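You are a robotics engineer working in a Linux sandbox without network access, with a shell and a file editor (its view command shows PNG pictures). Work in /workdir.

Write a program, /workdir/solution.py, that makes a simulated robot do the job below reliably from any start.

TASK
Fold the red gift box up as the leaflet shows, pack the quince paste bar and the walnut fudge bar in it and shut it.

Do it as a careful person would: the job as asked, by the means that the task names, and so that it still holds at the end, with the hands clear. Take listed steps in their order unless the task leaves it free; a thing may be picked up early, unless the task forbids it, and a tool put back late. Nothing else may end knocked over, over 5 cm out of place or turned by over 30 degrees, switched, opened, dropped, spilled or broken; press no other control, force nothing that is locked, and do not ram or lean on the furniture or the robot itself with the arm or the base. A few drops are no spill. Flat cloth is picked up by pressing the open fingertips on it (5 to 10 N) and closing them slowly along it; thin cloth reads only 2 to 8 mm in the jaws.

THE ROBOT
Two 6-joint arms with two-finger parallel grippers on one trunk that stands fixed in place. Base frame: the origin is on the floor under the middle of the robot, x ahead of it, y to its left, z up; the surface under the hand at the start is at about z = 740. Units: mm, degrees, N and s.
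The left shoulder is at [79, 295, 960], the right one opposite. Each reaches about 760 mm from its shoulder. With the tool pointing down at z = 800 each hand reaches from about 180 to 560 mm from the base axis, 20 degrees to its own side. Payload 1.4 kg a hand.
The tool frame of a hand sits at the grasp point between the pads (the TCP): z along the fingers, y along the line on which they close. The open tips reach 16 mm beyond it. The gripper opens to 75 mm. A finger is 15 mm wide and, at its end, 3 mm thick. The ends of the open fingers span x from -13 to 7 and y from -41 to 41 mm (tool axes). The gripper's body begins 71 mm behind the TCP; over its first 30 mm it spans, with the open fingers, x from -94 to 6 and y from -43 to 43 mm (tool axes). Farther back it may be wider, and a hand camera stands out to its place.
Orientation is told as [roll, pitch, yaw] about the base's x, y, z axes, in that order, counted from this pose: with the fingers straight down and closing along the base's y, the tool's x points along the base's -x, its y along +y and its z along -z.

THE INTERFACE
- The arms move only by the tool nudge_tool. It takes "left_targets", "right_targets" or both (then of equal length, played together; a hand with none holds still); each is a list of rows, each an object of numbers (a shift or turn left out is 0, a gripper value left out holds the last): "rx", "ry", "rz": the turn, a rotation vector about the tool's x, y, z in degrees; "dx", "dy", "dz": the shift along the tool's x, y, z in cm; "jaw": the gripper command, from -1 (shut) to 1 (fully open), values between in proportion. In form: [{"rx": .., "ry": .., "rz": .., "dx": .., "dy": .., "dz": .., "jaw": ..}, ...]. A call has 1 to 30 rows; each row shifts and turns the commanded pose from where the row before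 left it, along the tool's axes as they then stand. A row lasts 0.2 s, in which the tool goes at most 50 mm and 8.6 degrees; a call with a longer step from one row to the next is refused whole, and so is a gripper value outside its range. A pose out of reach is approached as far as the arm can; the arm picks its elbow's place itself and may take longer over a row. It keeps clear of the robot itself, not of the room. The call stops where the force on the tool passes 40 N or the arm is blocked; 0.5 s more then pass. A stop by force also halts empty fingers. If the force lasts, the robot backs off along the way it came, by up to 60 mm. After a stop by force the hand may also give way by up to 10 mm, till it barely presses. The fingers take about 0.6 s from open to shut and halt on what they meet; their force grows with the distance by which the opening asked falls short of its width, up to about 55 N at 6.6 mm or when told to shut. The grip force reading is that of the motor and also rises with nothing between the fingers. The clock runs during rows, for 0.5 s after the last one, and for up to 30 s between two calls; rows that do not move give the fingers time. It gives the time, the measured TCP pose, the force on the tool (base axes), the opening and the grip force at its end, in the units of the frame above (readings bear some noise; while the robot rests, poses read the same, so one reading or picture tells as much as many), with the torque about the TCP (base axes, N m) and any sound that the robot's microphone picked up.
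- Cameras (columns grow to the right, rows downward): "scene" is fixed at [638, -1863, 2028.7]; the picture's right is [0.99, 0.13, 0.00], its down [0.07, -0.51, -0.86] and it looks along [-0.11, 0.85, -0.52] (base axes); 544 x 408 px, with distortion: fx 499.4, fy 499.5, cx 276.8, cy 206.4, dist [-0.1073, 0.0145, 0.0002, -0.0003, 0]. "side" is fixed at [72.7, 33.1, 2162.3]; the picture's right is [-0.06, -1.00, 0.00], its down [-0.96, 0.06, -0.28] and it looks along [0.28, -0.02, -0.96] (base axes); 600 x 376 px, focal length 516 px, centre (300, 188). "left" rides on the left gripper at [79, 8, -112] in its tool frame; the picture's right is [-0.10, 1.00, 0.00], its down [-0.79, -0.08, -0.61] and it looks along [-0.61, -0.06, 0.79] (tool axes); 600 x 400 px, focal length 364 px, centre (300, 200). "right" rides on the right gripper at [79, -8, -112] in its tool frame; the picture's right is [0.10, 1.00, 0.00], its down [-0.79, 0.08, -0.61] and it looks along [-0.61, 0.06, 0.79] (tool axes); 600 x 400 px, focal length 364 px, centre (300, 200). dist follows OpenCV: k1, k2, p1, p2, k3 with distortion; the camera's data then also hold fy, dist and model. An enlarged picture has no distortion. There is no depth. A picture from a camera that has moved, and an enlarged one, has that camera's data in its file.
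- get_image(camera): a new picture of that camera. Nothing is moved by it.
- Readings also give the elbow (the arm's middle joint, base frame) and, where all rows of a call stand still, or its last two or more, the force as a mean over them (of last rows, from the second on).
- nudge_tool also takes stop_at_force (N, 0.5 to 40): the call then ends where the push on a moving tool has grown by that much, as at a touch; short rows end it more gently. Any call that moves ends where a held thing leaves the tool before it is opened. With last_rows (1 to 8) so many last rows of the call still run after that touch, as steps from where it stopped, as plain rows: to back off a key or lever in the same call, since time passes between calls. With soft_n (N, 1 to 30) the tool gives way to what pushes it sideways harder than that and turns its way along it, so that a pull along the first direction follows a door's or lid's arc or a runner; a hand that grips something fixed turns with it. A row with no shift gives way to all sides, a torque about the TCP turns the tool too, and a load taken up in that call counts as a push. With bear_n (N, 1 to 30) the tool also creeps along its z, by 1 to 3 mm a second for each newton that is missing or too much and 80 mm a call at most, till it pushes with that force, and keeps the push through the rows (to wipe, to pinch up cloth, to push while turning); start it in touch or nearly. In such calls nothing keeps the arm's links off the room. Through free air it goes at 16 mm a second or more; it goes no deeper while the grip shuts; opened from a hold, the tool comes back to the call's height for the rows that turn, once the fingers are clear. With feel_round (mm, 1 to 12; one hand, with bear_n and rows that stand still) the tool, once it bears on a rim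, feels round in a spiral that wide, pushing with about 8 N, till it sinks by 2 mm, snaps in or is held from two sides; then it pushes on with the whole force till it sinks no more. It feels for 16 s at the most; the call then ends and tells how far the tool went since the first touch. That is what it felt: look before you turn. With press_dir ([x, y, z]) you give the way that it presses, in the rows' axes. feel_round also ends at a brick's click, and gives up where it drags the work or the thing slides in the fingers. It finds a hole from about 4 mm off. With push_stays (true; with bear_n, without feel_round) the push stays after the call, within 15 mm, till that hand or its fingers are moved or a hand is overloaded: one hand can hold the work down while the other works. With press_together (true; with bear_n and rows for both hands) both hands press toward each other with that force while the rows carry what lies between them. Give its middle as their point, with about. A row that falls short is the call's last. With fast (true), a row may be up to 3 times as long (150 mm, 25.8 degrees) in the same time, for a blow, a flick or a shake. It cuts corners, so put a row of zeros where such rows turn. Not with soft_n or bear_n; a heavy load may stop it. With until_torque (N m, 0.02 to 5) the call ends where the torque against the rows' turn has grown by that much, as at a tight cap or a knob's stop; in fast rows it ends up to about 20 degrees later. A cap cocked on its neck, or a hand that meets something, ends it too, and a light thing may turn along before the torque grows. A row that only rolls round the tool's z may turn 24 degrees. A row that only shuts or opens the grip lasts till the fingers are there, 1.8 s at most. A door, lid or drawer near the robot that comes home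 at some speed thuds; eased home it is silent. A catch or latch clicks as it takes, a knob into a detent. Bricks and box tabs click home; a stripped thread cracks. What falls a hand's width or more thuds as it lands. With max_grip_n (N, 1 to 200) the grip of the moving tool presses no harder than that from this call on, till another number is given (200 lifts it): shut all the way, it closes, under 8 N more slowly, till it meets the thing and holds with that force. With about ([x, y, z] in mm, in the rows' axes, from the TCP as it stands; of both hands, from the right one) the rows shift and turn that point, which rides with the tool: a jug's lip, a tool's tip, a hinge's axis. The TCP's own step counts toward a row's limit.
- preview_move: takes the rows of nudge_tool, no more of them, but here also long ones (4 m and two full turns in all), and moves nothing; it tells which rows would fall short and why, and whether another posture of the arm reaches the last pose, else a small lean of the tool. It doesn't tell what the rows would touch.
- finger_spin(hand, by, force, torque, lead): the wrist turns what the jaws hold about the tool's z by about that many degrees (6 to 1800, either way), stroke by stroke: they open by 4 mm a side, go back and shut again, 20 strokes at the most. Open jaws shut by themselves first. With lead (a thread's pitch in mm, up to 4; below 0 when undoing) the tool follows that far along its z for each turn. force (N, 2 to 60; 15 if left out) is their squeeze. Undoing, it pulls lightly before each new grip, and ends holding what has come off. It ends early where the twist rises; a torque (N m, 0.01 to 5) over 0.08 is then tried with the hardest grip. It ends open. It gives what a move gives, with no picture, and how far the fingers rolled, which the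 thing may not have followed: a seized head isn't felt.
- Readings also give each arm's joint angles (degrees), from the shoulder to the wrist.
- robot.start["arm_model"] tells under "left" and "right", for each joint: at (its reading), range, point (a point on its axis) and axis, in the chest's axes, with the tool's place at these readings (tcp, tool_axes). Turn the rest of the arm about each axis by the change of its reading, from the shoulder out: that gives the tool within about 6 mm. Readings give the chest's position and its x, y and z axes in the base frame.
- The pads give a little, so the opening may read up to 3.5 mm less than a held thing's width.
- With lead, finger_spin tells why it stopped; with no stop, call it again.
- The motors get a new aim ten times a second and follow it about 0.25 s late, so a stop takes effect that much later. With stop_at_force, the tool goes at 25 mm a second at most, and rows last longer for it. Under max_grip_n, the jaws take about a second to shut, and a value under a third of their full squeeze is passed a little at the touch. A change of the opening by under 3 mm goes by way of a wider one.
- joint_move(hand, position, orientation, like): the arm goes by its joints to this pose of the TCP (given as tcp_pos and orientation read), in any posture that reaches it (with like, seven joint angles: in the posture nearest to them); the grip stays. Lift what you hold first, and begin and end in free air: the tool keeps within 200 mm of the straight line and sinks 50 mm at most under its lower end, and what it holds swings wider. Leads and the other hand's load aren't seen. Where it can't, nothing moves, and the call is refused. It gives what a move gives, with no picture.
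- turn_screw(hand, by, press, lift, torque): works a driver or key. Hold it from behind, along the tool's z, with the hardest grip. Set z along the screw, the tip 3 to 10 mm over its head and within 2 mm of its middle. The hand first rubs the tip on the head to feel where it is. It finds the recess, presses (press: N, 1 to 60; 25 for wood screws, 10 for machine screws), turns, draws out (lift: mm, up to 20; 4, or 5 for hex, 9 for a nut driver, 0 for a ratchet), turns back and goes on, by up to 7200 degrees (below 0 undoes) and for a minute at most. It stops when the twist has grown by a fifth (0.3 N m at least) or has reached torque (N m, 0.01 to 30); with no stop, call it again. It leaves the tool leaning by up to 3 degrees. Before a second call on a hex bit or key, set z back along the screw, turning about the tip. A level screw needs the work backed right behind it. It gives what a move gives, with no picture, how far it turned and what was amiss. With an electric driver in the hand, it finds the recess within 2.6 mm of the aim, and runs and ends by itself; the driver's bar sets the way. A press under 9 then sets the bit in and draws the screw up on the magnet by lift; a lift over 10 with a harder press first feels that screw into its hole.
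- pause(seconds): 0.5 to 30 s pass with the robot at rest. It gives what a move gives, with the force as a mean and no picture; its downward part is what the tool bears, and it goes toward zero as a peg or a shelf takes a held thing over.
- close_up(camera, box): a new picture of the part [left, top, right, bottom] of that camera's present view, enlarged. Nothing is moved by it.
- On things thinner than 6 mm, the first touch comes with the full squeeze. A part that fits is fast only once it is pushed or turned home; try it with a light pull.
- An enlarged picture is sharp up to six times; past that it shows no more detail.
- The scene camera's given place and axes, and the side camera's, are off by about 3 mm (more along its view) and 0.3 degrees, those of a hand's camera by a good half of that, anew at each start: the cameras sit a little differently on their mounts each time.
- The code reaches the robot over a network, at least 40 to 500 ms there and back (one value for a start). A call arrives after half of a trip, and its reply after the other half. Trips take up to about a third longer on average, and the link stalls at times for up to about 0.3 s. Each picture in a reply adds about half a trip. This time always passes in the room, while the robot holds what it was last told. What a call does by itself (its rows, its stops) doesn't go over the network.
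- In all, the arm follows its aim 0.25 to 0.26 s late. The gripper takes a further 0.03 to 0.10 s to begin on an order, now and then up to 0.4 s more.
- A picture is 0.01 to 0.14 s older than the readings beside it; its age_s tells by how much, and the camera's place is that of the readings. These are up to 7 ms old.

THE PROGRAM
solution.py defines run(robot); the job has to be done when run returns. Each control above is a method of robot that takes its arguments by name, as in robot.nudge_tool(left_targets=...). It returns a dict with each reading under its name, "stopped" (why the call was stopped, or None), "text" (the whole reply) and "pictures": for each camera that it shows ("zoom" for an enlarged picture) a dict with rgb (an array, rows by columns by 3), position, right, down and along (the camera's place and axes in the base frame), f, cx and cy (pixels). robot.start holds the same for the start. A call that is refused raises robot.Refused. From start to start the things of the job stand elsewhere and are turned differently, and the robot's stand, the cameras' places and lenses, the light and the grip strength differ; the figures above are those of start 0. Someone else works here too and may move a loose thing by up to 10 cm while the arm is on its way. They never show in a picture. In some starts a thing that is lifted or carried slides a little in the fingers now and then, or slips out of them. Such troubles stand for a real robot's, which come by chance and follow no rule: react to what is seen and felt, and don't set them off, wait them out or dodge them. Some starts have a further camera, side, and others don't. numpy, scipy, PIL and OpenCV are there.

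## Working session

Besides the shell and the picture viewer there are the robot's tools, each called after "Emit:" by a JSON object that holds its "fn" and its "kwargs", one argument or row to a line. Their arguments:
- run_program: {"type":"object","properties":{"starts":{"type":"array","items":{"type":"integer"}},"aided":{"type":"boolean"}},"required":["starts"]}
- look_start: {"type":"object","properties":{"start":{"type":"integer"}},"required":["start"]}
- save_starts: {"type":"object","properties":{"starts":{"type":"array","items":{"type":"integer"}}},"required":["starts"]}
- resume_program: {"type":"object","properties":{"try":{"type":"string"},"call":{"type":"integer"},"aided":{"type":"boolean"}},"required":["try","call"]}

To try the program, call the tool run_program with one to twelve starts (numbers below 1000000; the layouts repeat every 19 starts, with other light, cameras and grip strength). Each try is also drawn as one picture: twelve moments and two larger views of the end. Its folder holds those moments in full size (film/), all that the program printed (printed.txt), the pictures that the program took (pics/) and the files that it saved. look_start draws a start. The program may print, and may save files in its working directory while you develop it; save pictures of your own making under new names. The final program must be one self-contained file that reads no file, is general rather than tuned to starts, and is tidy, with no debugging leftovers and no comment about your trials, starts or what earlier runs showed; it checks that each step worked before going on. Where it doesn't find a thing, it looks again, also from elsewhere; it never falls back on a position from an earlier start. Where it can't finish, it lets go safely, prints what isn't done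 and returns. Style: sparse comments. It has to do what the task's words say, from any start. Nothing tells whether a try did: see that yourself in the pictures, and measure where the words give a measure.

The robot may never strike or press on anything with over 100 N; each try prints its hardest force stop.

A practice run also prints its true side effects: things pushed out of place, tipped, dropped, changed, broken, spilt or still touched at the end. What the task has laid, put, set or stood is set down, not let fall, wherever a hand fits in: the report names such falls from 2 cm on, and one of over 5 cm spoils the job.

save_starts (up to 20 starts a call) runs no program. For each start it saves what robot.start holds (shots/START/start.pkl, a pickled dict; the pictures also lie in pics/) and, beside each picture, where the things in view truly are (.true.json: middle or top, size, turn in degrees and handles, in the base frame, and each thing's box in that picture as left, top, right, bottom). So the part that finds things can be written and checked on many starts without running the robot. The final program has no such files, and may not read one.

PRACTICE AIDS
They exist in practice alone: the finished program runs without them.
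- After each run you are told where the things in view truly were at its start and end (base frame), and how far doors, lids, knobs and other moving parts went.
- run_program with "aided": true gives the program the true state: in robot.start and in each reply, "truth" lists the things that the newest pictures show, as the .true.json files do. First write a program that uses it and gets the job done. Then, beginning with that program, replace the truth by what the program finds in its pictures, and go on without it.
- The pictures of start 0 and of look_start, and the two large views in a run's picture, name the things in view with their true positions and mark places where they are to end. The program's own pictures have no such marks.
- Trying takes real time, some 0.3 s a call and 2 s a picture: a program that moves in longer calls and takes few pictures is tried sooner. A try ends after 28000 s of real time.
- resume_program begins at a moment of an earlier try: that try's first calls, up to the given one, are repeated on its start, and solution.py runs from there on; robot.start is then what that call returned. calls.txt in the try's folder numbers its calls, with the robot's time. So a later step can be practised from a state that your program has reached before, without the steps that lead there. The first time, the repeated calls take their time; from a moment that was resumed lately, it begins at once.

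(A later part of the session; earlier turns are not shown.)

```bash
cd /workdir; cat dev/job.py
```

```text
PAD = vec(7, -37.5, 16.5)
TOE = vec(7, 3, 16.5)
END = vec(7, 0, 16.5)
BARS = 'quince paste bar', 'walnut fudge bar'


def opening(width):
    return width / 37.5 - 1


def cos_sin(angle):
    return np.cos(np.radians(angle)), np.sin(np.radians(angle))


def letter(side):
    return 'R' if side > 0 else 'L'


class Job:
    def __init__(self, robot):
        self.rig = Rig(robot)
        self.arms = self.rig.arms
        self.box, self.bars, self.pinned = None, {}, 0

    def work(self):
        self.survey()
        self.mark('cal')
        self.make_room()
        self.mark('room')
        self.walls()

    def walls(self):
        self.achieve('the blank is not in place', lambda: remaining(self.box, self.first_place) < 45, self.place_blank, 5)
        self.mark('S')
        self.achieve('the back wall is not up', lambda: self.box['back'] > 80, self.raise_back)
        self.mark('back')
        self.achieve('the front wall is not up', lambda: self.box['front'] > 80, self.raise_front)
        self.mark('walls')
        self.achieve('the box is not turned', lambda: remaining(self.box, self.second_place) < 35, self.turn_box)
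        self.mark('A')
        self.tray()

    def tray(self):
        for side in (1, -1):
            self.achieve('an ear is not in', lambda: not self.open_ears(side), lambda: self.fold_ears(side))
            self.mark('ears' + letter(side))
        for side in (-1, 1):
            self.achieve('a side wall is not locked', lambda: side in self.locked, lambda: self.fold_side(side), 4)
            self.mark('roll' + letter(side))
        self.fill()

    def fill(self):
        self.unpin()
        self.see()
        for level, name in enumerate(BARS):
            self.achieve('the %s is not packed' % name, lambda: self.packed(name), lambda: self.pack(name, level), 4)
        self.mark('packed')
        self.close()

    def close(self):
        for side in (-1, 1):
            self.achieve('a wing is not bent', lambda: self.box['wing' + letter(side)] > 84, lambda: self.fold_wing(side))
            self.mark('wing' + letter(side))
        self.achieve('the tuck is not bent', lambda: self.box['tuck'] > 45, self.bend_tuck)
        self.mark('tuck')
        self.achieve('the lid is not shut', lambda: self.box['back'] + self.box['lid'] > 174, self.shut, 4)

    def achieve(self, trouble, done, act, tries=3):
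        """Repeats an action, which ends by looking at its result, until that result is right."""
        for _ in range(tries):
            if done():
                return
            try:
                act()
            except Failed as why:
                print('Starting over:', why)
                self.retreat()
                self.see()
        if not done():
            raise Failed(trouble)

    def retreat(self):
        """Lets go and draws both hands back and up."""
        self.pinned = 0
        for arm in self.arms:
            here = arm.step().but(push=(0, 0, 0), jaw=min(1, opening(arm.width + 16)) if arm.width > 1.5 else -1)
            out = here.but(-70 * here.R[:, 2])
            self.rig.move({arm: [here, out, out.but(max(0, TABLE + 200 - out.at[2]) * UP)]}, 100)

    def eyes(self):
        """Takes the free hands to where they see the box, and takes their pictures."""
        if self.pinned:
            arm = self.side_frame(self.pinned)[1]
            goals = {arm: arm.peer(self.box.at(self.pinned * 50, 0, 45), 350, 112 * arm.sign, 15)}
        else:
            at = self.box.at(0, 20, 70) if self.box['back'] > 60 else self.box.at(0, 50)
            goals = {arm: arm.peer(at, 450, 120 * arm.sign, 20) for arm in self.arms}
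        self.rig.swing(goals, rest=2)
        return [self.rig.look(arm) for arm in goals]

    def hold(self, arm, step, force=18):
        """Presses the closed fingers on the card."""
        self.rig.move({arm: [step.but(12 * UP, jaw=-1), step.but(speed=35), step.but(-3 * UP, push=-force * UP)]}, 100)

    def unhold(self, arm, height):
        step = arm.step().but(push=(0, 0, 0))
        self.rig.move({arm: [step.but(4 * UP), step.but(-step.R[:, 2] * height, speed=160)]})

    # Making room

    def set_places(self):
        """The table is known only where the blank lay; the two working places keep within that."""
        reach = RIM @ self.box.R[0] + self.box['x']
        self.near, self.far = reach.min() + 35, reach.max() + 15
        self.side = 1 if self.box.R[1, 1] > 0 else -1
        self.first_place = Box(np.clip(425, self.near + 60, self.far - 235), -30 * self.side, -90 + 80 * self.side)
        self.second_place = Box(max(430, self.near + 50), 0, -90)
        self.locked = set()

    def swept(self):
        """Points of the table that the blank and the fingers will pass over."""
        places = [self.box]
        while len(places) < 4 and remaining(places[-1], self.first_place) > 45:
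            places.append(plan_slide(self.arms, places[-1], self.first_place, self.near, self.far)[1] or self.first_place)
        places.append(self.first_place)
        rim = [RIM @ b.R.T + b.t for a, z in zip(places, places[1:]) for s in np.linspace(0, 1, 9) for b in [slid(a, z, s)]]
        turning = [b.at(u, v) for s in np.linspace(0, 1, 9) for b in [slid(self.first_place, self.second_place, s)]
                   for u in range(-225, 226, 25) for v in (-55, 55)]
        hands = [self.first_place.at(u, v) for u in (-40, 0, 40) for v in range(-240, 341, 20)]
        hands += [self.second_place.at(u, v) for u in range(-320, 321, 20) for v in (-30, 0, 30)]
        return np.vstack(rim + [turning, hands])[:, :2]

    def make_room(self):
        self.set_places()
        swept = self.swept()
        for name in BARS:
            def room(bar):
                local = (swept - bar.t[:2]) @ bar.R[:2, :2]
                return np.linalg.norm(np.maximum(np.abs(local) - (45, 26), 0), axis=1).min()

            def aside():
                bar = self.bars[name]
                arm = self.arms[bar['y'] < 0]
                spots = [Box(x, arm.sign * y, arm.sign * np.degrees(np.arctan2(y - 300, x - 60)))
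                         for x in range(int(max(self.near + 50, 330)), 520, 30) for y in range(380, 481, 20)]
                spots = [spot for spot in spots if all(np.linalg.norm(spot.t - self.bars[n].t) > 130 for n in BARS if n != name)]
                self.shift_bar(arm, name, max(spots, key=lambda spot: min(room(spot), 50) - 0.05 * np.linalg.norm(spot.t - bar.t)))
            self.achieve('the %s is in the way' % name, lambda: room(self.bars[name]) > 22, aside)

    def place_blank(self):
        pair, end = plan_slide(self.arms, self.box, self.first_place, self.near, self.far)
        if pair is None:
            raise Failed('the blank cannot be reached')
        box, paths = self.box, {}
        for arm, nook, other in zip(self.arms, pair, pair[::-1]):
            inward = unit(vec(*other, 0) - vec(*nook, 0))

            def peg(box, gap, w, push, **more):
                p = box.at(*(vec(*nook, w) - inward * gap))
                return Step(p, arm.easy(p), push, jaw=-1, **more)
            way = [slid(box, end, s) for s in np.linspace(0, 1, 2 + int(remaining(box, end) / 40))]
            along = unit(end.at(*nook) - box.at(*nook) + 1e-6)
            paths[arm] = ([peg(box, 2, 70, (0, 0, 0))],
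                          [peg(box, 2, 12, (0, 0, 0)), peg(box, 2, -3, -2 * UP, speed=35)],
                          [peg(b, -8, -3, 1.5 * along - 2 * UP) for b in way],
                          [peg(end, 0, 8, (0, 0, 0), speed=50), peg(end, 10, 80, (0, 0, 0))])
        self.rig.swing({arm: paths[arm][0][0] for arm in self.arms})
        for stage, speed in ((1, 120), (2, 60), (3, 150)):
            self.rig.move({arm: paths[arm][stage] for arm in self.arms}, speed)
            self.note('slide', *self.arms)
        self.box = end
        self.see()

    # The front and the back wall

    def wall_frames(self):
        return (Frame(self.box, (self.side, 0), (0, s), (0, v)) for s, v in ((1, 0), (1, -54.1), (-1, 54.1)))

    def catch_edge(self, arm, F, x, radius, pitch):
        """Gets a finger under the far edge of a row of flat panels.

        The first stroke drags the edge up by friction, which leaves a gap that the second one finds."""
        def at(inward, height, roll, push=(0, 0, 0), speed=None):
            return F((x, inward - radius, height), hand(180, pitch, -roll), push, 1, PAD, speed)
        top = min(18 + radius / 3, 80)
        for _ in range(4):
            self.rig.move({arm: [at(-10, 14, 8), at(-10, 0, 8, speed=35), at(-10, -3, 8, (0, 0, -3)),
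                                 at(2, -3, 8, (0, 4, -3), 20), at(3, -4, 8, (0, 7, -12)), at(3, -3, 10, (0, 8, -3)),
                                 at(4, 0.33 * top, 8, (0, 8, 0), 60), at(10, 0.72 * top, 8, (0, 8, 0), 70),
                                 at(19, top, 8, (0, 6, 0), 70)]}, 100, rest=5)
            self.note('scoop up', arm)
            self.rig.move({arm: [at(8, 0.8 * top, 8), at(-14, 0.6 * top, 8, speed=50), at(-16, 14, 50)]}, 100)
            self.note('scoop', arm)
            self.rig.move({arm: [at(-14, 0, 50, (0, 0, -1), 35), at(8, 0, 50, (0, 1, -1), 30), at(24, 5, 55, (0, 1, 0), 30)]}, 100)
            self.note('deep', arm)
            if F.local(arm.point())[1] + radius > 13:
                return
            self.rig.move({arm: [at(-12, 10, 50), at(-12, 20, 8)]}, 100)
        raise Failed('an edge of the blank could not be lifted')

    def push_wall(self, arm, holder, F, pitch, way):
        """Bends a wall far over with the closed fingers and keeps it there till the crease has set."""
        def bend(radius, angle, roll, normal=0, inward=0):
            return F.under(-20, radius, angle, hand(180, pitch, -roll), inward, normal, jaw=-1, tip=TOE)

        def reached():
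            _, y, z = F.local(arm.point())
            return np.degrees(np.arctan2(z - CARD / 2, -y)) - 3
        self.rig.move({arm: [bend(*point) for point in way] + [bend(54, 100, 45, 6), bend(55, 120, 44, 6.5), bend(55, 138, 44, 7, 1)]}, 70)
        self.note('pushed %d' % reached(), arm)
        held = holder.step()
        if reached() < 146:
            target = (147 + np.clip(reached(), 132, 142) + 10) / 2
            for force in (11, 13.5, 16, 18.5, 21, 24):
                self.rig.move({arm: [bend(55, 150, 44, force, force / 6)], holder: [held.but(push=-10 * UP)]}, 30)
                self.note('pushed %d' % reached(), arm)
                if reached() > target - 2:
                    break
            self.rig.move({arm: [bend(55, 150, 44, force - 4, force / 6)]})
            self.rig.pause(5)
            self.note('held %d' % reached(), arm)
        self.rig.move({arm: [bend(55, 140, 44, 6, 1)], holder: [held]}, 40)
        self.rig.move({arm: [bend(54, 120, 44, 3), bend(54, 100, 45, 1), bend(54, 76, 45).but(speed=20), bend(120, 45, 40)]}, 60)

    def raise_back(self):
        lid_arm, front_arm = self.arms[::self.side]
        base, _, back = self.wall_frames()
        whole = Frame(self.box, (self.side, 0), (0, -1), (0, -54.1))
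        on_front, on_base = (base((-30, v, CARD), hand(180, 5, roll), jaw=-1, tip=TOE) for v, roll in ((-72, -35), (-15, -54)))
        pitch = max((5, 15, 25), key=lambda p: lid_arm.comfort(
            [back.under(-30, r, a, hand(180, p, -roll)) for r, a, roll in ((240, 0, 8), (255, 35, 48), (213, 95, 15))]) - 0.3 * p)

        def curl(radius, angle, roll, inward=0, normal=0, jaw=1, pitch=pitch, F=back):
            return F.under(-30, radius, angle, hand(180, pitch, -roll), inward, normal, jaw=jaw, tip=(7, -18.75 * (jaw + 1), 16.5))
        beside = curl(120, 13, 63, pitch=10, jaw=-1)
        if self.box['back'] > 30:
            self.rig.swing({front_arm: on_base.but(70 * UP), lid_arm: curl(270, 15, 52, jaw=-1)})
            self.hold(front_arm, on_base, 20)
            self.rig.move({lid_arm: [beside]}, 150)
        else:
            self.rig.swing({front_arm: on_front.but(70 * UP), lid_arm: back((-30, -240, 60), hand(180, pitch, -8), jaw=1, tip=PAD)})
            self.hold(front_arm, on_front, 20)
            self.note('hold', front_arm)
            self.catch_edge(lid_arm, back, -30, 229.4, pitch)
            # With the front wall held down, lifting all the rest breaks that wall's crease in.
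            self.rig.move({lid_arm: [curl(207, 12, 55, 1), curl(318, 26, 52, 0, 1, F=whole), curl(316, 48, 48, 0, 1.5, F=whole)]}, 110, rest=15)
            self.note('whole', lid_arm)
            self.rig.move({lid_arm: [curl(316, 30, 52, F=whole), curl(210, 22, 52)]}, 150)
            self.rig.move({front_arm: [on_front.but(2 * UP), on_front.but(12 * UP, speed=15), on_front.but(35 * UP), on_base.but(35 * UP)]}, 100)
            self.expect(front=14)
            self.hold(front_arm, on_base, 20)
            self.note('hold', front_arm)
            self.rig.move({lid_arm: [curl(210, 35, 52, 0, 1), curl(212, 50, 48, 0, 1.5), curl(213, 65, 38, 0, 2), curl(213, 80, 25, 0, 2),
                                     curl(213, 100, 12, 0, 2)]}, rest=8)
            self.note('curl top', lid_arm)
            self.rig.move({lid_arm: [curl(213, 80, 25), curl(213, 65, 37), curl(213, 50, 45), curl(218, 36, 48), curl(260, 30, 48),
                                     curl(240, 15, 52, jaw=-1), beside]}, 150)
            self.expect(back=42)
            self.note('curl off', lid_arm)
        self.push_wall(lid_arm, front_arm, back, 10, [(54, 28, 65), (53, 50, 62, 1), (53, 75, 52, 4)])
        self.expect(back=86, lid=-4, bearL=-10, bearR=-10)
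        self.unhold(front_arm, 110)
        self.note('back off', lid_arm)
        self.rig.move({lid_arm: [back((-70, -110, 230), hand(180, 20, -25))]}, 200)
        self.see('back', 'front', 'lid', 'bearL', 'bearR')

    def raise_front(self):
        lid_arm, front_arm = self.arms[::self.side]
        base, front, _ = self.wall_frames()
        press, upright = (base((-35, 25, CARD), hand(180, 28, roll), jaw=-1, tip=END) for roll in (-12, 3))
        self.rig.swing({front_arm: front.under(-20, 130, 20, hand(180, 5, -45), jaw=-1, tip=TOE),
                        lid_arm: base((-100, 10, 260), hand(180, 40, 0), jaw=-1)})
        self.rig.move({lid_arm: [press.but(-100 * press.R[:, 2])]}, 200)
        self.hold(lid_arm, press, 18)
        self.rig.move({lid_arm: [lid_arm.step().but(R=upright.R)]})
        self.note('hold', lid_arm)
        self.push_wall(front_arm, lid_arm, front, 5, [(85, 4, 52), (54, 5, 52), (52, 25, 50, 2), (52, 48, 48, 5), (53, 75, 47, 6)])
        self.expect(front=86, back=78, fearL=-10, fearR=-10)
        self.rig.move({lid_arm: [lid_arm.step().but(R=press.R)]})
        self.unhold(lid_arm, 230)
        self.note('front off', front_arm)
        self.see('back', 'front', 'lid', 'fearL', 'fearR')

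    def turn_box(self):
        """Takes the box by its front wall and turns the lid away from the robot."""
        (arm, other), box, goal = self.arms[::self.side], self.box, self.second_place

        def grip(box, height=48, **more):
            return Frame(box, (self.side, 0))((-45, -57, height), hand(180, 15, 0), **more)
        self.rig.swing({arm: grip(box, 200, jaw=0.5).but(box.R @ vec(-40 * self.side, -15, 0)), other: other.parked()})
        self.rig.move({arm: [grip(box, 110), grip(box, speed=80), grip(box, jaw=-1)]}, 200, rest=3)
        self.note('gripped', arm)
        if not 1 < arm.width < 6:
            raise Failed('the front wall is not in the fingers')
        self.rig.move({arm: [grip(slid(box, goal, s), 50) for s in np.linspace(0, 1, 7)] + [grip(goal)]}, 100)
        self.box = slid(box, goal, 1)
        self.note('turned', arm)
        self.rig.move({arm: [grip(goal, jaw=0.3), grip(goal, 130)]}, 150)
        self.see('back', 'front', 'lid')
```

```bash
cd /workdir; cat dev/arm.py
```

```text
PLAY = np.radians([0.2, 0.0, 0.0, 0.12, 0.18, 0.18])
LAG = vec(0.1, 0.1, 0.1, 0.6, 0.6, 0.6)
STIFF = vec(80, 80, 80, 40, 10, 10) * 1000
TIP = vec(0, 0, 16)
UP = vec(0, 0, 1)
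MIDDLE = vec(400, 0, TABLE)
HAND = np.array([(x, y, -82, 12) for x in (-83, -44, -5) for y in (-32, 0, 32)]
                + [(-44.5, 0, z, 31) for z in (-105, -135, -170)]
                + [(79, 0, -112, 20), (40, 0, -118, 9), (5, 0, -124, 9)], float)


class Failed(Exception):
    pass


class Step:
    """A pose of a hand, told by a working point on it (`tip`, tool axes), and the force to exert there."""

    def __init__(self, at, R, push=(0, 0, 0), jaw=None, tip=TIP, speed=None):
        self.at, self.R, self.push, self.jaw, self.tip, self.speed = at, R, vec(*push), jaw, vec(*tip), speed
        self.p = at - R @ self.tip

    def but(self, shift=(0, 0, 0), **changes):
        same = dict(at=self.at + shift, R=self.R, push=self.push, jaw=self.jaw, tip=self.tip, speed=self.speed)
        return Step(**{**same, **changes})


def hand(camera, pitch=0.0, roll=0.0):
    """Fingers down with the camera at that azimuth; the body then leans to the tool's y (roll) and x (pitch)."""
    return turn((0, 0, 1), camera - 180) @ DOWN @ turn((1, 0, 0), roll) @ turn((0, 1, 0), -pitch)


class Frame:
    """Axes that lie in the box's plane. They may be mirrored, so that one routine serves both sides."""

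    def __init__(self, box, first=(1, 0), second=(0, 1), origin=(0, 0)):
        self.R, self.t = box.R @ np.c_[(*first, 0), (*second, 0), UP], box.at(*origin)
        self.flip = vec(1, round(np.linalg.det(self.R)), 1)

    def moved(self, origin, axis=(0, 0, 1), angle=0.0):
        new = copy(self)
        new.R, new.t = self.R @ turn(axis, angle), self.at(*origin)
        return new

    def at(self, *xyz):
        return self.R @ vec(*xyz) + self.t

    def local(self, p):
        return (p - self.t) @ self.R

    def __call__(self, at, R, push=(0, 0, 0), jaw=None, tip=TIP, speed=None):
        return Step(self.at(*at), self.R @ R * self.flip, self.R @ vec(*push), jaw, self.flip * tip, speed)

    def under(self, x, radius, angle, R, inward=0.0, normal=0.0, **more):
        """A step on the outside of a panel that is raised by `angle` about the first axis."""
        c, s = np.cos(np.radians(angle)), np.sin(np.radians(angle))
        out, n = vec(0, -c, s), vec(0, s, c)
        return self(vec(x, 0, CARD / 2) + radius * out - CARD / 2 * n, R, normal * n - inward * out, **more)


class Arm:
    """One arm: its calibration, and the command that leads it through the joints' friction."""

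    def __init__(self, name, start):
        self.name, self.sign = name, 1 if name == 'left' else -1
        self.chain = Chain(start['arm_model'][name], vec(*start['chest position']))
        self.cal = np.zeros(18)
        self.band = np.radians([0.25, 1.15, 1.1, 1.2, 0.9, 0.8])
        self.jaw = 1.0
        self.read(start)
        self.sent = p, R = self.chain.fk(self.q)[:2]
        self.rest_at(self.q)
        view = View(start['pictures'][name])
        self.mount = R.T @ (view.p - p), R.T @ view.R

    def rest_at(self, q):
        self.aim, self.want, self.side, self.trim = q, q, np.zeros(6), np.zeros(6)
        self.push, self.tip = np.zeros(3), TIP

    def read(self, reply):
        n = self.name
        q = np.radians(np.array(reply[n + '_joint angles'])[REAL])
        self.q = self.chain.ik(vec(*reply[n + '_tcp_pos']), from_rpy(reply[n + '_orientation']), q, False)[0]
        self.force = vec(*reply[n + '_wrist_force'])
        self.width = reply[n + '_width']

    def true(self, q, side=0.0, cal=None):
        cal = self.cal if cal is None else cal
        p, R = self.chain.fk(q + np.radians(cal[:6]) - PLAY * side)[:2]
        E = expm(np.radians(cal[9:12]))
        return E @ (p - MIDDLE) + MIDDLE + cal[6:9], E @ R

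    def pose(self):
        return self.true(self.q, self.side)

    def point(self):
        p, R = self.pose()
        return p + R @ self.tip

    def step(self):
        """Where the arm is meant to be now."""
        p, R = self.true(self.aim)
        return Step(p + R @ self.tip, R, self.push, self.jaw, self.tip)

    def jacobian(self):
        _, R, J, _ = self.chain.fk(self.aim)
        return np.vstack([J[:3] + np.cross(J[3:].T, R @ self.tip).T, J[3:]])

    def camera(self, q, side=0.0, cal=None):
        cal = self.cal if cal is None else cal
        p, R = self.true(q, side, cal)
        return p + R @ (self.mount[0] + cal[12:15]), R @ self.mount[1] @ expm(np.radians(cal[15:]))

    def parked(self):
        return Step(vec(330, 320 * self.sign, 980), hand(180, 25))

    def peer(self, at, distance, azimuth, pitch):
        """The pose from which the camera sees `at` between the open fingers."""
        R = hand(azimuth, pitch)
        ray = R @ self.mount[1] @ unit((0, -0.16, 1))
        return Step(at - distance * ray - R @ self.mount[0], R, jaw=1, tip=(0, 0, 0))

    def joints(self, p, R, near):
        E, off = expm(np.radians(self.cal[9:12])), np.radians(self.cal[:6])
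        q = self.chain.ik(E.T @ (p - MIDDLE - self.cal[6:9]) + MIDDLE, E.T @ R, near + off, False)
        return q[0] - off, q[1]

    def solve(self, p, R):
        """Joints for a true pose, elbow up, whatever the present posture."""
        q = self.joints(p, R, np.radians([25, 30, 95, 45, 90, 0]))[0]
        q[5] = (q[5] + np.pi) % (2 * np.pi) - np.pi
        return self.joints(p, R, q)

    def distance(self, p):
        return np.linalg.norm((p - self.chain.points[0])[:2])

    def easy(self, p):
        """The orientation with a straight wrist at p, leaning outward only as far as the reach demands."""
        x, y, _ = self.chain.points[0] - p
        return hand(np.degrees(np.arctan2(y, x)), np.clip((self.distance(p) - 450) * 0.27, 0, 35))

    def balls(self, q):
        """Spheres (x, y, z, radius) round the hand without its fingertips, its camera and the forearm."""
        p, R = self.true(q)
        points = self.chain.fk(q)[3]
        points = points + (p + R @ vec(-44.5, 0, -131) - points[5])
        out = [np.c_[p + HAND[:, :3] @ R.T, HAND[:, 3]], np.r_[points[4], 42], np.r_[points[3], 42]]
        out += [np.r_[points[3] + (points[2] - points[3]) * s, 40] for s in (0.2, 0.4, 0.6, 0.8, 1)]
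        return np.vstack(out)

    def room(self, q):
        return np.degrees(np.minimum(q - self.chain.lo, self.chain.hi - q).min())

    def fits(self, q):
        """Whether these joints keep within their limits, and the arm off the table and the robot's platform."""
        x, _, z, radius = self.balls(q).T
        to_trunk = np.hypot(np.maximum(x - 180, 0), np.maximum(np.abs(z - 865) - 40, 0))
        return self.room(q) >= 0 and (z - radius).min() >= TABLE and (to_trunk - radius).min() >= 0

    def check(self, q, miss, goal):
        if miss > 1 or not self.fits(q):
            raise Failed('the %s hand cannot reach %s' % (self.name, goal.at.round()) + dbg(self, q, miss))

    def comfort(self, steps):
        """The least room, in degrees, that the joints keep to their limits at these steps."""
        return min(self.room(q) - 10 * miss for step in steps for q, miss in [self.solve(step.p, step.R)])

    def command(self, q):
        """The next command, which takes the joints to q and bends their springs for the wanted push."""
        lead, self.aim = LAG * (q - self.aim), q
        want = q + self.trim
        self.side, self.want = np.clip(self.side + (want - self.want) / np.radians(0.25), -1, 1), want
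        bend = self.jacobian()[:3].T @ self.push / STIFF
        qc = np.clip(want + bend + (self.band + PLAY) * self.side + lead, self.chain.lo + 0.01, self.chain.hi - 0.01)
        return *self.chain.fk(qc)[:2], self.jaw

    def row(self, p, R, jaw):
        p0, R0 = self.sent
        d, w = R0.T @ (p - p0), logm(R0.T @ R)
        k = min(1, 48 / max(np.linalg.norm(d), 1e-9), 0.147 / max(np.linalg.norm(w), 1e-9))
        self.sent = p0 + R0 @ d * k, R0 @ expm(w * k)
        values = np.r_[d * k / 10, np.degrees(w * k), jaw]
        return dict(zip(('dx', 'dy', 'dz', 'rx', 'ry', 'rz', 'jaw'), map(float, values)))


class Rig:
    def __init__(self, robot):
        self.robot = robot
        self.left, self.right = Arm('left', robot.start), Arm('right', robot.start)
        self.arms = self.left, self.right
        self.last = robot.start

    def take(self, reply):
        self.last = reply
        for arm in self.arms:
            arm.read(reply)
        return reply

    def jump(self, arm, p, R):
        q = arm.joints(p, R, arm.q)[0]
        p, R = arm.chain.fk(q)[:2]
        self.take(self.robot.joint_move(hand=arm.name, position=p.tolist(), orientation=to_rpy(R).tolist()))
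        arm.sent = p, R
        arm.rest_at(q)

    def play(self, commands, **options):
        """Sends the commands. Card that gives way in the jaws stops a call, which is then taken up again."""
        self.heard = ''
        while count := min(30, len(next(iter(commands.values())))):
            rows = {arm.name + '_targets': [arm.row(*c) for c in track[:count]] for arm, track in commands.items()}
            reply = self.take(self.robot.nudge_tool(**rows, **options))
            self.heard += ' '.join(re.findall('heard:.*', reply['text']))
            why = reply['stopped'] or ''
            if 'left the tool' in why:
                done = int(re.search(r'row (\d+)', why)[1])
                left = len(next(iter(commands.values()))) - done
                commands = {arm: (commands[arm][done - 1:] if arm in commands else [(*arm.sent, arm.jaw)] * (left + 1))
                            for arm in self.arms}
                commands = {arm: track[:1] + track for arm, track in commands.items()}
                for arm in self.arms:
                    arm.sent = arm.chain.fk(arm.q)[:2]
            elif why or 'out of reach' in reply['text']:
                self.stand()
                raise Failed(why or re.search('.*out of reach.*', reply['text'])[0])
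            else:
                commands = {arm: track[count:] for arm, track in commands.items()}

    def stand(self):
        for arm in self.arms:
            arm.sent = arm.chain.fk(arm.q)[:2]
            arm.rest_at(arm.q)

    def move(self, paths, speed=120.0, rest=1, trimmed=False, **options):
        """Leads each arm through its list of steps; the lists are played together."""
        now, tracks = {arm: (arm.step(), arm.aim) for arm in paths}, {arm: [] for arm in paths}
        for goals in zip(*paths.values()):
            n, legs = 1, []
            for arm, goal in zip(paths, goals):
                here, pace = now[arm][0], goal.speed or speed
                start, twist = here.p + here.R @ goal.tip, logm(here.R.T @ goal.R)
                goal = goal.but(jaw=here.jaw) if goal.jaw is None else goal
                legs.append((arm, here, goal, start, twist))
                n = max(n, np.linalg.norm(goal.at - start) / (0.2 * pace), np.linalg.norm(goal.push - here.push) / 5,
                        np.degrees(np.linalg.norm(twist)) / min(6.5, 0.15 * pace), 1.5 * abs(goal.jaw - here.jaw))
            n = int(np.ceil(n - 0.05))
            for arm, here, goal, start, twist in legs:
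                q = now[arm][1]
                for s in np.arange(1, n + 1) / n:
                    R = here.R @ expm(twist * s)
                    q, miss = arm.joints(start + (goal.at - start) * s - R @ goal.tip, R, q)
                    arm.check(q, miss, goal)
                    jaw = here.jaw + (goal.jaw - here.jaw) * (s - 1 / n)
                    tracks[arm].append((q, here.push + (goal.push - here.push) * s, jaw, goal.tip))
                now[arm] = goal, q
        rows = {arm: [] for arm in paths}
        for arm, track in tracks.items():
            last, q = now[arm]
            for q, arm.push, arm.jaw, arm.tip in track + [(q, last.push, last.jaw, last.tip)] * rest:
                arm.trim = arm.trim * (1 if trimmed else 0.7)
                rows[arm].append(arm.command(q))
        self.play(rows, **options)

    def settle(self, arms, within=1.0, tries=2, loose=None, gain=0.9):
        """Trims the commands until the working points are where they are meant to be, except along `loose`."""
        for _ in range(tries):
            rows = {}
            for arm in arms:
                goal = arm.step()
                e, w = goal.at - arm.point(), logm(goal.R @ arm.pose()[1].T)
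                if loose is not None:
                    e = e - loose * (e @ loose)
                if np.linalg.norm(e) > within or np.linalg.norm(w) > 0.025 * within:
                    arm.trim = arm.trim + gain * np.linalg.solve(arm.jacobian(), np.r_[e, w])
                    rows[arm] = [arm.command(arm.aim) for _ in range(2)]
            if not rows:
                break
            self.play(rows)

    def swing(self, goals, speed=250.0, rest=1):
        """Takes the arms through free air to these steps, straight in the joints' space."""
        ends = {arm: arm.solve(goal.p, goal.R) for arm, goal in goals.items()}
        n = 1
        for arm, (q, miss) in ends.items():
            arm.check(q, miss, goals[arm])
            poses = [arm.true(arm.aim + (q - arm.aim) * s) for s in np.linspace(0, 1, 11)]
            for a, b in zip(poses, poses[1:]):
                n = max(n, 10 * np.linalg.norm(b[0] - a[0]) / (0.18 * speed), 10 * np.degrees(np.linalg.norm(logm(a[1].T @ b[1]))) / 7.5)
            arm.push, arm.trim, arm.tip = np.zeros(3), np.zeros(6), goals[arm].tip
            if goals[arm].jaw is not None:
                arm.jaw = goals[arm].jaw
        steps = np.linspace(0, 1, int(np.ceil(n)) + 1)[1:].tolist() + [1] * rest
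        self.play({arm: [arm.command(q0 + (q - q0) * s) for q0 in [arm.aim] for s in steps] for arm, (q, _) in ends.items()})

    def pause(self, seconds):
        self.take(self.robot.pause(seconds=seconds))

    def look(self, arm):
        view = View(self.robot.get_image(camera=arm.name)['pictures'][arm.name])
        R = view.R @ arm.mount[1].T
        view.arm, view.side = arm, arm.side.copy()
        view.q = arm.chain.ik(view.p - R @ arm.mount[0], R, arm.q, False)[0]
        view.p, view.R = arm.camera(view.q, view.side)
        return view


CAL_SPREAD = vec(3, 3, 3, 4, 3, 3, 12, 12, 12, 1, 1, 1, 1.7, 1.7, 1.7, 0.2, 0.2, 0.2)


def sight(view, box):
    """The camera's pose in the flat blank's frame, from the blank's outline; None if it isn't seen well."""
    box, shifts, close = fit_box([view], box, dict(x=40, y=40, yaw=10), (25, 5), (40, 30, 20, 12, 8, 5, 3, 3))
    if sum(close.values()) >= 110:
        return box.local(view.p + shifts[0, :3]), box.R.T @ expm(np.radians(shifts[0, 3:])) @ view.R


def calibrate(sights, box, spread=(30, 30, 3)):
    """Fits both arms' errors and the blank's place to the sights. Returns the blank and each sight's miss."""
    arms = list(dict.fromkeys(view.arm for view, _ in sights))

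    def unpack(x):
        return (box.but(**{n: box[n] + d * s for n, d, s in zip(('x', 'y', 'yaw'), x, spread)}),
                dict(zip(arms, x[3:].reshape(-1, 18) * CAL_SPREAD)))

    def errors(x):
        model, cals = unpack(x)
        out = []
        for view, (p, R) in sights:
            p1, R1 = view.arm.camera(view.q, view.side, cals[view.arm])
            p2, R2 = model.at(*p), model.R @ R
            out.append(np.r_[p1 - p2 + (R1 - R2)[:, 2] * 160, np.degrees(logm(R1 @ R2.T)) * 4])
        return np.r_[np.ravel(out), 0.7 * x]

    fit = least_squares(errors, np.zeros(3 + 18 * len(arms)))
    box, cals = unpack(fit.x)
    for arm in arms:
        arm.cal = cals[arm]
    return box, np.linalg.norm(fit.fun[:6 * len(sights)].reshape(-1, 6), axis=1)


SURVEY = [(65, 90, 35, 380), (15, 75, -70, 290), (50, 112, 70, 290), (55, 66, -60, 290), (15, 103, 0, 270), (52, 66, 45, 290)]


def survey_joints(arm, at, wrist, distance):
    """Joints with the given wrist angles that put `at` in the middle of the picture, the hand well off the table."""
    def miss(q):
        p, R = arm.camera(np.r_[q, np.radians(wrist)])
        return p + R[:, 2] * distance - at
    for distance in range(distance, 520, 15):
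        q = np.r_[least_squares(miss, np.radians([25, 20, 100])).x, np.radians(wrist)]
        if arm.true(q)[0][2] > TABLE + 85 and arm.fits(q):
            return q
```

```bash
cd /workdir; cat dev/job2.py dev/job3.py
```

```text
    # The ears and the side walls

    def side_frame(self, side):
        """The frame on a side wall's crease, its second axis inward; the arm on that side and the other one."""
        return Frame(self.box, (0, 1), (-side, 0), (side * 88.3, 0)), *self.arms[::-side]

    def pin(self, side):
        """Holds the base down with the other arm, for the work on this side."""
        if self.pinned == side:
            return
        self.unpin()
        W, arm, other = self.side_frame(side)
        press = W((-10, 123, CARD), hand(180, 22, 12), jaw=-1, tip=END)
        self.rig.swing({arm: W((-30, -70, 170), hand(180, 25, -35), jaw=-1), other: press.but(-170 * press.R[:, 2] + 20 * UP)})
        self.rig.move({other: [press.but(-60 * press.R[:, 2])]}, 200)
        self.hold(other, press, 16)
        self.note('pin', other)
        self.pinned = side

    def unpin(self):
        if self.pinned:
            self.unhold(self.side_frame(self.pinned)[2], 170)
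        self.pinned = 0

    def open_ears(self, side):
        return [(name, s) for name, s in (('bear' + letter(side), 1), ('fear' + letter(side), -1)) if self.box[name] < 76]

    def fold_ears(self, side):
        self.pin(side)
        W, arm, _ = self.side_frame(side)
        for name, s in self.open_ears(side):
            def on(angle, force=0.0, speed=None):
                pitch = np.clip(angle * 0.35, 0, 42) if s > 0 else np.clip(14 + angle / 3, 0, 14)
                E, t = self.box.but(**{name: angle}).panels()[name]
                p = E @ vec(side * 123, s * 72, -5) + t
                p[2] = TABLE + 18 + max(angle, 0) / 25
                return Step(p, W((0, 0, 0), hand(180, pitch, -48)).R, force * E[:, 2], -1, speed=speed)

            def back(step, by):
                return step.but(W.R @ vec(0, -0.75, 0.65) * by)
            first = on(min(self.box[name], 0)).but(W.R @ vec(s * (25 if s > 0 else 38), 0, 0))
            self.rig.move({arm: [back(first, 80).but(speed=200), first, on(0, 1.5, 60), on(25, 2.5), on(50, 3.5), on(75, 3.5), on(100, 3.5),
                                 on(125, 3.5), on(146 + 6 * s, 3.2 + 0.5 * s)]}, 100)
            self.rig.pause(5)
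            self.note(name, arm)
            self.rig.move({arm: [on(115, 1.5), on(88, 0, 30), on(68, 0, 40), back(on(60), 90)]}, 120)
            self.expect(**{name: 90})
            self.note(name + ' off', arm)
        self.see('front', 'back', 'fear' + letter(side), 'bear' + letter(side))

    def square_up(self, side):
        """Pushes the back and the front wall upright, till the ears stand on the base."""
        W, arm, _ = self.side_frame(side)

        def behind(angle, out=0, speed=None):
            c, s = cos_sin(angle)
            return W((65 + 115 * c - 0.4 * out, -24 - out, 115 * s + out * 0.6), hand(180, 25, -58), jaw=-1, tip=END, speed=speed)

        def before(v, up=0, speed=None):
            return W((v, 25 - up * 0.6, 55 + up), hand(180, 10, -30), jaw=-1, tip=(-14, 0, 8), speed=speed)
        if self.box['back'] < 82:
            self.rig.move({arm: [behind(52, 60, 200), behind(52), behind(96), behind(72, speed=30), behind(72, 70), before(-30, 130)]}, 150)
            self.expect(back=85)
            self.note('back up', arm)
        if self.box['front'] < 82:
            self.rig.move({arm: [before(-60, 130), before(-95, 40), before(-95), before(-50, speed=60), before(-75, speed=20),
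                                 before(-80, 60), before(-60, 130)]}, 150)
            self.expect(front=85)
            self.note('front up', arm)

    def fold_side(self, side):
        n = letter(side)
        if self.pinned != side:
            self.pin(side)
            self.see('front', 'back', 'outer' + n)
        if self.box['outer' + n] < 25:
            if not self.locked:
                self.square_up(side)
            self.raise_side(side)
            self.see('front', 'back', 'outer' + n, 'top' + n)
            self.mark('outer' + n)
        if self.box['outer' + n] >= 25:
            self.roll_side(side)
            self.seat_side(side)

    def raise_side(self, side):
        W, arm, _ = self.side_frame(side)

        def curl(radius, angle, roll, inward=0, normal=0, jaw=1):
            return W.under(-5, radius, angle, hand(180, 25, -roll), inward, normal, jaw=jaw, tip=(7, -18.75 * (jaw + 1), 16.5))
        self.rig.swing({arm: W((-5, -146, 70), hand(180, 25, -8), jaw=1, tip=PAD)})
        self.catch_edge(arm, W, -5, 135.4, 25)
        self.rig.move({arm: [curl(112, 15, 56, 1, 1), curl(113, 30, 55, 0, 2), curl(113, 45, 52, 0, 2.5),
                             curl(114, 65, 48, 0, 2.5, 0.2), curl(114, 90, 40, 0, 2.5, -0.2)]}, 90, rest=15)
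        self.note('side 90', arm)
        self.rig.move({arm: [curl(114, 65, 48, 0, 0, -0.2), curl(114, 45, 52, 0, 0, -0.2), curl(165, 35, 52, 0, 0, -0.2),
                             curl(200, 50, 40, 0, 0, -0.2)]}, 120)
        self.expect(**{'outer' + letter(side): 44, 'top' + letter(side): 8})
        self.note('side off', arm)

    def roll_side(self, side):
        W, arm, other = self.side_frame(side)
        n, held = letter(side), other.step()

        def curl(radius, angle, roll, normal=0):
            return W.under(-5, radius, angle, hand(180, 25, -roll), 0, normal, jaw=-1, tip=TOE)

        def over(angle, roll, width, force):
            c, s = cos_sin(angle)
            at = vec(-5, 3.3, 67) + 46 * vec(0, s, c) + (1.3 + angle / 55) * vec(0, -c, s)
            return W(at, hand(180, 30, -roll), force * vec(0, c, -s), opening(width), (7, width / 2 + (3 if angle < 90 else 0), 16.5))

        def pinch(width, v=-5, height=26):
            return W((v, 3.3, height), hand(180, 30, 0), jaw=opening(width), tip=END)
        self.rig.swing({arm: curl(200, 45, 48)})
        self.rig.move({arm: [curl(160, 28, 55), curl(112, 30, 55), curl(112, 60, 50, 1), curl(112, 88, 40, 2.5)]}, 120)
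        self.note('roll 0', arm)
        self.rig.move({arm: [over(0, 36, 75, 2.5), over(20, 32, 75, 4.5), over(45, 24, 75, 5), over(70, 15, 75, 5), over(95, 5, 75, 5),
                             over(115, 0, 75, 4.5)]}, 45)
        self.note('roll 115', arm)
        self.rig.move({arm: [over(125, 0, 64, 4.5), over(140, 0, 50, 4.5), over(160, 0, 28, 4)], other: [held, held, held.but(push=-6 * UP)]}, 25)
        self.note('roll 160', arm)
        self.rig.move({arm: [pinch(28), pinch(0)]}, 40, rest=4)
        self.note('home', arm)
        self.rig.move({arm: [pinch(40), pinch(40, -30, 110)], other: [held, held]})
        self.expect(**{'outer' + n: 90, 'top' + n: 78, 'inner' + n: 102, 'fear' + n: 90, 'bear' + n: 90})
        self.note('rolled', arm)

    def seat_side(self, side):
        """Presses on the wall's top with the side of a finger till the tabs click."""
        W, arm, _ = self.side_frame(side)
        top = W((-22, 5, 68), hand(180, 30, -62), jaw=-1, tip=(5, -7, 4))
        self.rig.move({arm: [top.but(35 * UP, speed=200), top.but(8 * UP), top.but(-2 * UP, speed=35), top.but(-4 * UP, push=-17 * UP)]}, rest=3)
        self.note('seat', arm)
        self.rig.move({arm: [top.but(5 * UP), top.but(W.R @ vec(0, -30, 50))]})
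        self.note('seated', arm)
        self.locked.add(side)

    # The bars

    def pick(self, arm, name):
        """Takes a bar across its width, looking at it again from each new place above it. Returns the grip."""
        def grip_for(bar):
            options = [Step(bar.at(0, 0, 10), hand(bar['yaw'] + flip + off, pitch), jaw=1, tip=(0, 0, 16.5))
                       for off in (0, 15, -15) for pitch in (15, 25, 35, 45) for flip in (0, 180)]
            for step in options:
                if arm.comfort([step, step.but(90 * UP)]) > 10:
                    return step
            raise Failed('the %s is out of reach' % name)
        self.rig.swing({arm: grip_for(self.bars[name]).but(90 * UP)}, rest=2)
        self.see_bar(arm, name)
        grip = grip_for(self.bars[name])
        self.rig.move({arm: [grip.but(40 * UP), grip.but(22 * UP)]})
        self.rig.settle([arm], 2, 1)
        self.note('over bar', arm)
        self.rig.move({arm: [grip]}, 50, trimmed=True)
        self.rig.move({arm: [grip.but(jaw=-1)]}, rest=5, trimmed=True, max_grip_n=25)
        self.note('gripped', arm)
        if not 45 < arm.width < 56:
            raise Failed('the %s is not in the fingers' % name)
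        return grip.but(jaw=-1)

    def shift_bar(self, arm, name, spot):
        grip = self.pick(arm, name)
        pitch = np.degrees(np.arccos(-grip.R[2, 2]))
        put = Step(spot.at(0, 0, 10), hand(spot['yaw'] + 180, pitch), tip=grip.tip)
        self.rig.move({arm: [grip.but(32 * UP, speed=80), put.but(32 * UP), put.but(12 * UP), put.but(speed=30)]}, rest=2)
        self.note('down', arm)
        self.rig.move({arm: [put.but(jaw=1), put.but(15 * UP, speed=40), put.but(90 * UP)]}, rest=2, max_grip_n=200)
        self.bars[name] = spot
        self.see_bar(arm, name)
        self.rig.swing({arm: arm.parked()})

    def packed(self, name):
        u, v, _ = self.box.local(self.bars[name].t)
        return abs(u) < 40 and abs(v) < 30

    def pack(self, name, level):
        side = 1 if self.bars[name]['y'] < 0 else -1
        W, arm, _ = self.side_frame(side)
        grip = self.pick(arm, name)
        pitch = np.degrees(np.arccos(-grip.R[2, 2]))
        put = W((2, 88.3, CARD + 10 + 19 * level), hand(270, pitch), tip=grip.tip)
        high = TABLE + 115 - put.at[2]
        self.rig.move({arm: [grip.but(40 * UP, speed=80), grip.but(105 * UP)]})
        self.rig.swing({arm: put.but(high * UP + W.R @ vec(-20, -130, 0))}, 150)
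        self.rig.move({arm: [put.but(high * UP), put.but((high - 25) * UP)]})
        self.rig.settle([arm], 2, 1)
        self.note('over box', arm)
        self.rig.move({arm: [put.but(12 * UP), put.but(speed=30)]}, 70, rest=2, trimmed=True)
        self.note('down', arm)
        self.rig.move({arm: [put.but(jaw=opening(59))]}, rest=2, trimmed=True, max_grip_n=200)
        self.rig.move({arm: [put.but(15 * UP, speed=40), put.but(high * UP), put.but(high * UP + W.R @ vec(-40, -130, 40))]}, trimmed=True)
        self.note('packed', arm)
        self.bars[name] = Box(self.box['x'], self.box['y'], self.box['yaw'])
        self.see('back', 'lid', 'tuck')

    # The lid

    def on_tuck(self, side, slope, lean, width=0, push=(0, 0, 0), back=0):
        """The pinch on the tuck, whose crease lies `slope` degrees ahead of upright; the hand leans to the front."""
        W = self.side_frame(side)[0]
        a, b = np.radians([slope, lean])
        step = W((57 - 105 * np.sin(a) - 17 * np.sin(b), 63, 66 + 105 * np.cos(a) + 17 * np.cos(b)), hand(270, 40, lean),
                 push, opening(width), END)
        return step.but(-back * step.R[:, 2])

    def slope(self):
        return self.box['back'] + self.box['lid'] - 90

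    def hold_lid(self, side):
        arm = self.side_frame(side)[1]
        self.rig.swing({arm: self.on_tuck(side, self.slope(), 14, 70, back=75)})
        self.rig.move({arm: [self.on_tuck(side, self.slope(), 8, 70), self.on_tuck(side, self.slope(), 8)]}, rest=3)
        self.note('tuck gripped', arm)
        if not 1 < arm.width < 6:
            raise Failed('the tuck is not in the fingers')
        self.rig.move({arm: [self.on_tuck(side, -7, 6, 0, (0, 0, -9))]}, 40)
        self.expect(back=87, lid=-4)
        self.note('lid held', arm)

    def release_lid(self, side, slope, lean):
        arm = self.side_frame(side)[1]
        self.rig.move({arm: [self.on_tuck(side, slope, lean)]}, 60)
        self.rig.move({arm: [self.on_tuck(side, slope, lean, 25)]}, rest=2)
        self.rig.move({arm: [self.on_tuck(side, slope, lean, 25, back=75)]})
        self.note('lid free', arm)

    def fold_wing(self, side):
        """One hand holds the lid by its tuck while the other gathers the wing against the lid."""
        self.hold_lid(-side)
        W, arm, other = self.side_frame(side)
        name, held = 'wing' + letter(side), other.step()
        E, t = self.box.panels()['lid']
        F = W.moved(W.local(E @ vec(side * 76.6, 184, CARD / 2) + t))

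        def around(angle, width, force=0.0, radius=45, speed=None):
            c, s = cos_sin(angle)
            R = hand(102 - angle / 26, -45, min(0, (angle - 120) / 8))
            return F(vec(1.3 * c - radius * s, -1.3 * s - radius * c, 0), R, force * vec(-c, s, 0), opening(width),
                     (7, -width / 2 - (3 if angle < 90 else 0), 16.5), speed)
        self.rig.swing({arm: around(0, 0, radius=100).but(F.R @ vec(-40, 0, 40))})
        self.rig.move({arm: [around(-12, 0, radius=90), around(-22, 0, radius=50)]}, 120)
        self.note('behind', arm)
        for part in (((-8, 40, 1), (8, 75, 2.5), (30, 75, 3.5), (55, 75, 3.5), (80, 75, 3.5), (100, 75, 3.5)), ((120, 66, 3.5), (140, 44, 2), (155, 22, 0))):
            steps = [around(*step) for step in part]
            self.rig.move({arm: steps, other: [held.but(push=held.push - 0.7 * step.push) for step in steps]}, 40)
            self.note('wing %d' % part[-1][0], arm)
        self.rig.pause(5)
        self.note('held', arm, other)
        self.rig.move({arm: [around(150, 50), around(125, 72), around(95, 75), around(60, 75, radius=70, speed=80),
                             around(60, 0, radius=130, speed=120)]}, 40)
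        self.release_lid(-side, -7, 8)
        self.expect(**{name: 91})
        self.see('back', 'lid', 'tuck', name)

    def bend_tuck(self, side=-1):
        self.hold_lid(side)
        arm = self.side_frame(side)[1]
        self.rig.move({arm: [self.on_tuck(side, slope, lean, 0, (1.5, 0, -6)) for slope, lean in ((-12, 25), (-16, 50), (-19, 70), (-20, 88))]}, 100)
        self.note('tuck', arm)
        self.rig.pause(4)
        self.release_lid(side, -2, 58)
        self.expect(tuck=58)
        self.see('back', 'lid', 'tuck')

    def shut(self, side=-1):
        """Sets the fingers astride the lid and the tuck, carries the tuck in behind the front wall and presses the lid home."""
        W, arm, _ = self.side_frame(side)

        def section(slope):
            """The tuck's crease, the way from there down the lid, and the lid's outward normal."""
            c, s = cos_sin(slope)
            return vec(np.interp(slope, (0, 25), (61, 54)) - 105.1 * s, 80, 66 + 105.1 * c), vec(s, 0, -c), vec(c, 0, s)

        def rear(at, lean, width, push):
            return W(at, hand(270, 40, lean), push, opening(width), (7, -width / 2, 16.5))

        def astride(slope, tuck, lean, radius, down=0.0, force=0.0):
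            crease, _, normal = section(slope)
            _, along, out = section(slope + tuck)
            across = section(lean)[2]
            front = crease - radius * along + CARD / 2 * out
            width = ((crease - front) @ normal + CARD / 2) / (normal @ across) + np.clip((130 - slope - tuck) * 0.7, 0, 24)
            return rear(front + width * across, lean, width, -down * UP - force * normal)

        def on_lid(slope, lean, force, width=75):
            crease, along, normal = section(slope)
            return rear(crease + 30 * along + CARD / 2 * normal, lean, width, -force * normal)
        start = astride(-6, 55, 8, 38)
        self.rig.swing({arm: start.but(W.R @ vec(-20, -40, 50))})
        self.rig.move({arm: [start.but(25 * UP, speed=120)] + [astride(*step) for step in ((-6, 59, 8, 36), (-2, 85, 4, 34, 1), (4, 102, 0, 34, 2))]}, 60)
        self.note('astride', arm)
        self.rig.move({arm: [astride(*step) for step in ((9, 114, 0, 37, 4), (14, 122, 2, 38, 4), (28, 122, 14, 38, 2, 1.5), (45, 122, 28, 38, 1.5, 2.5),
                                                        (58, 122, 39, 38, 1.5, 3), (67, 122, 44, 38, 1.5, 3))]}, 80)
        self.note('in', arm)
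        self.rig.move({arm: [on_lid(68, 24, 3, 44), on_lid(70, 10, 3, 58), on_lid(78, 8, 4)]}, 80)
        self.note('open', arm)
        home = on_lid(90, 8, 10)
        self.rig.move({arm: [home.but(push=home.push + W.R @ vec(-2, 0, 0))]}, 40)
        self.note('close', arm)
        self.rig.pause(12)
        self.note('held', arm)
        self.rig.move({arm: [home.but(push=-3 * UP), home.but(15 * UP, push=(0, 0, 0), speed=12), home.but(70 * UP, push=(0, 0, 0))]})
        self.note('off', arm)
        self.expect(back=89, lid=88, tuck=90)
        self.see('back', 'lid')
```

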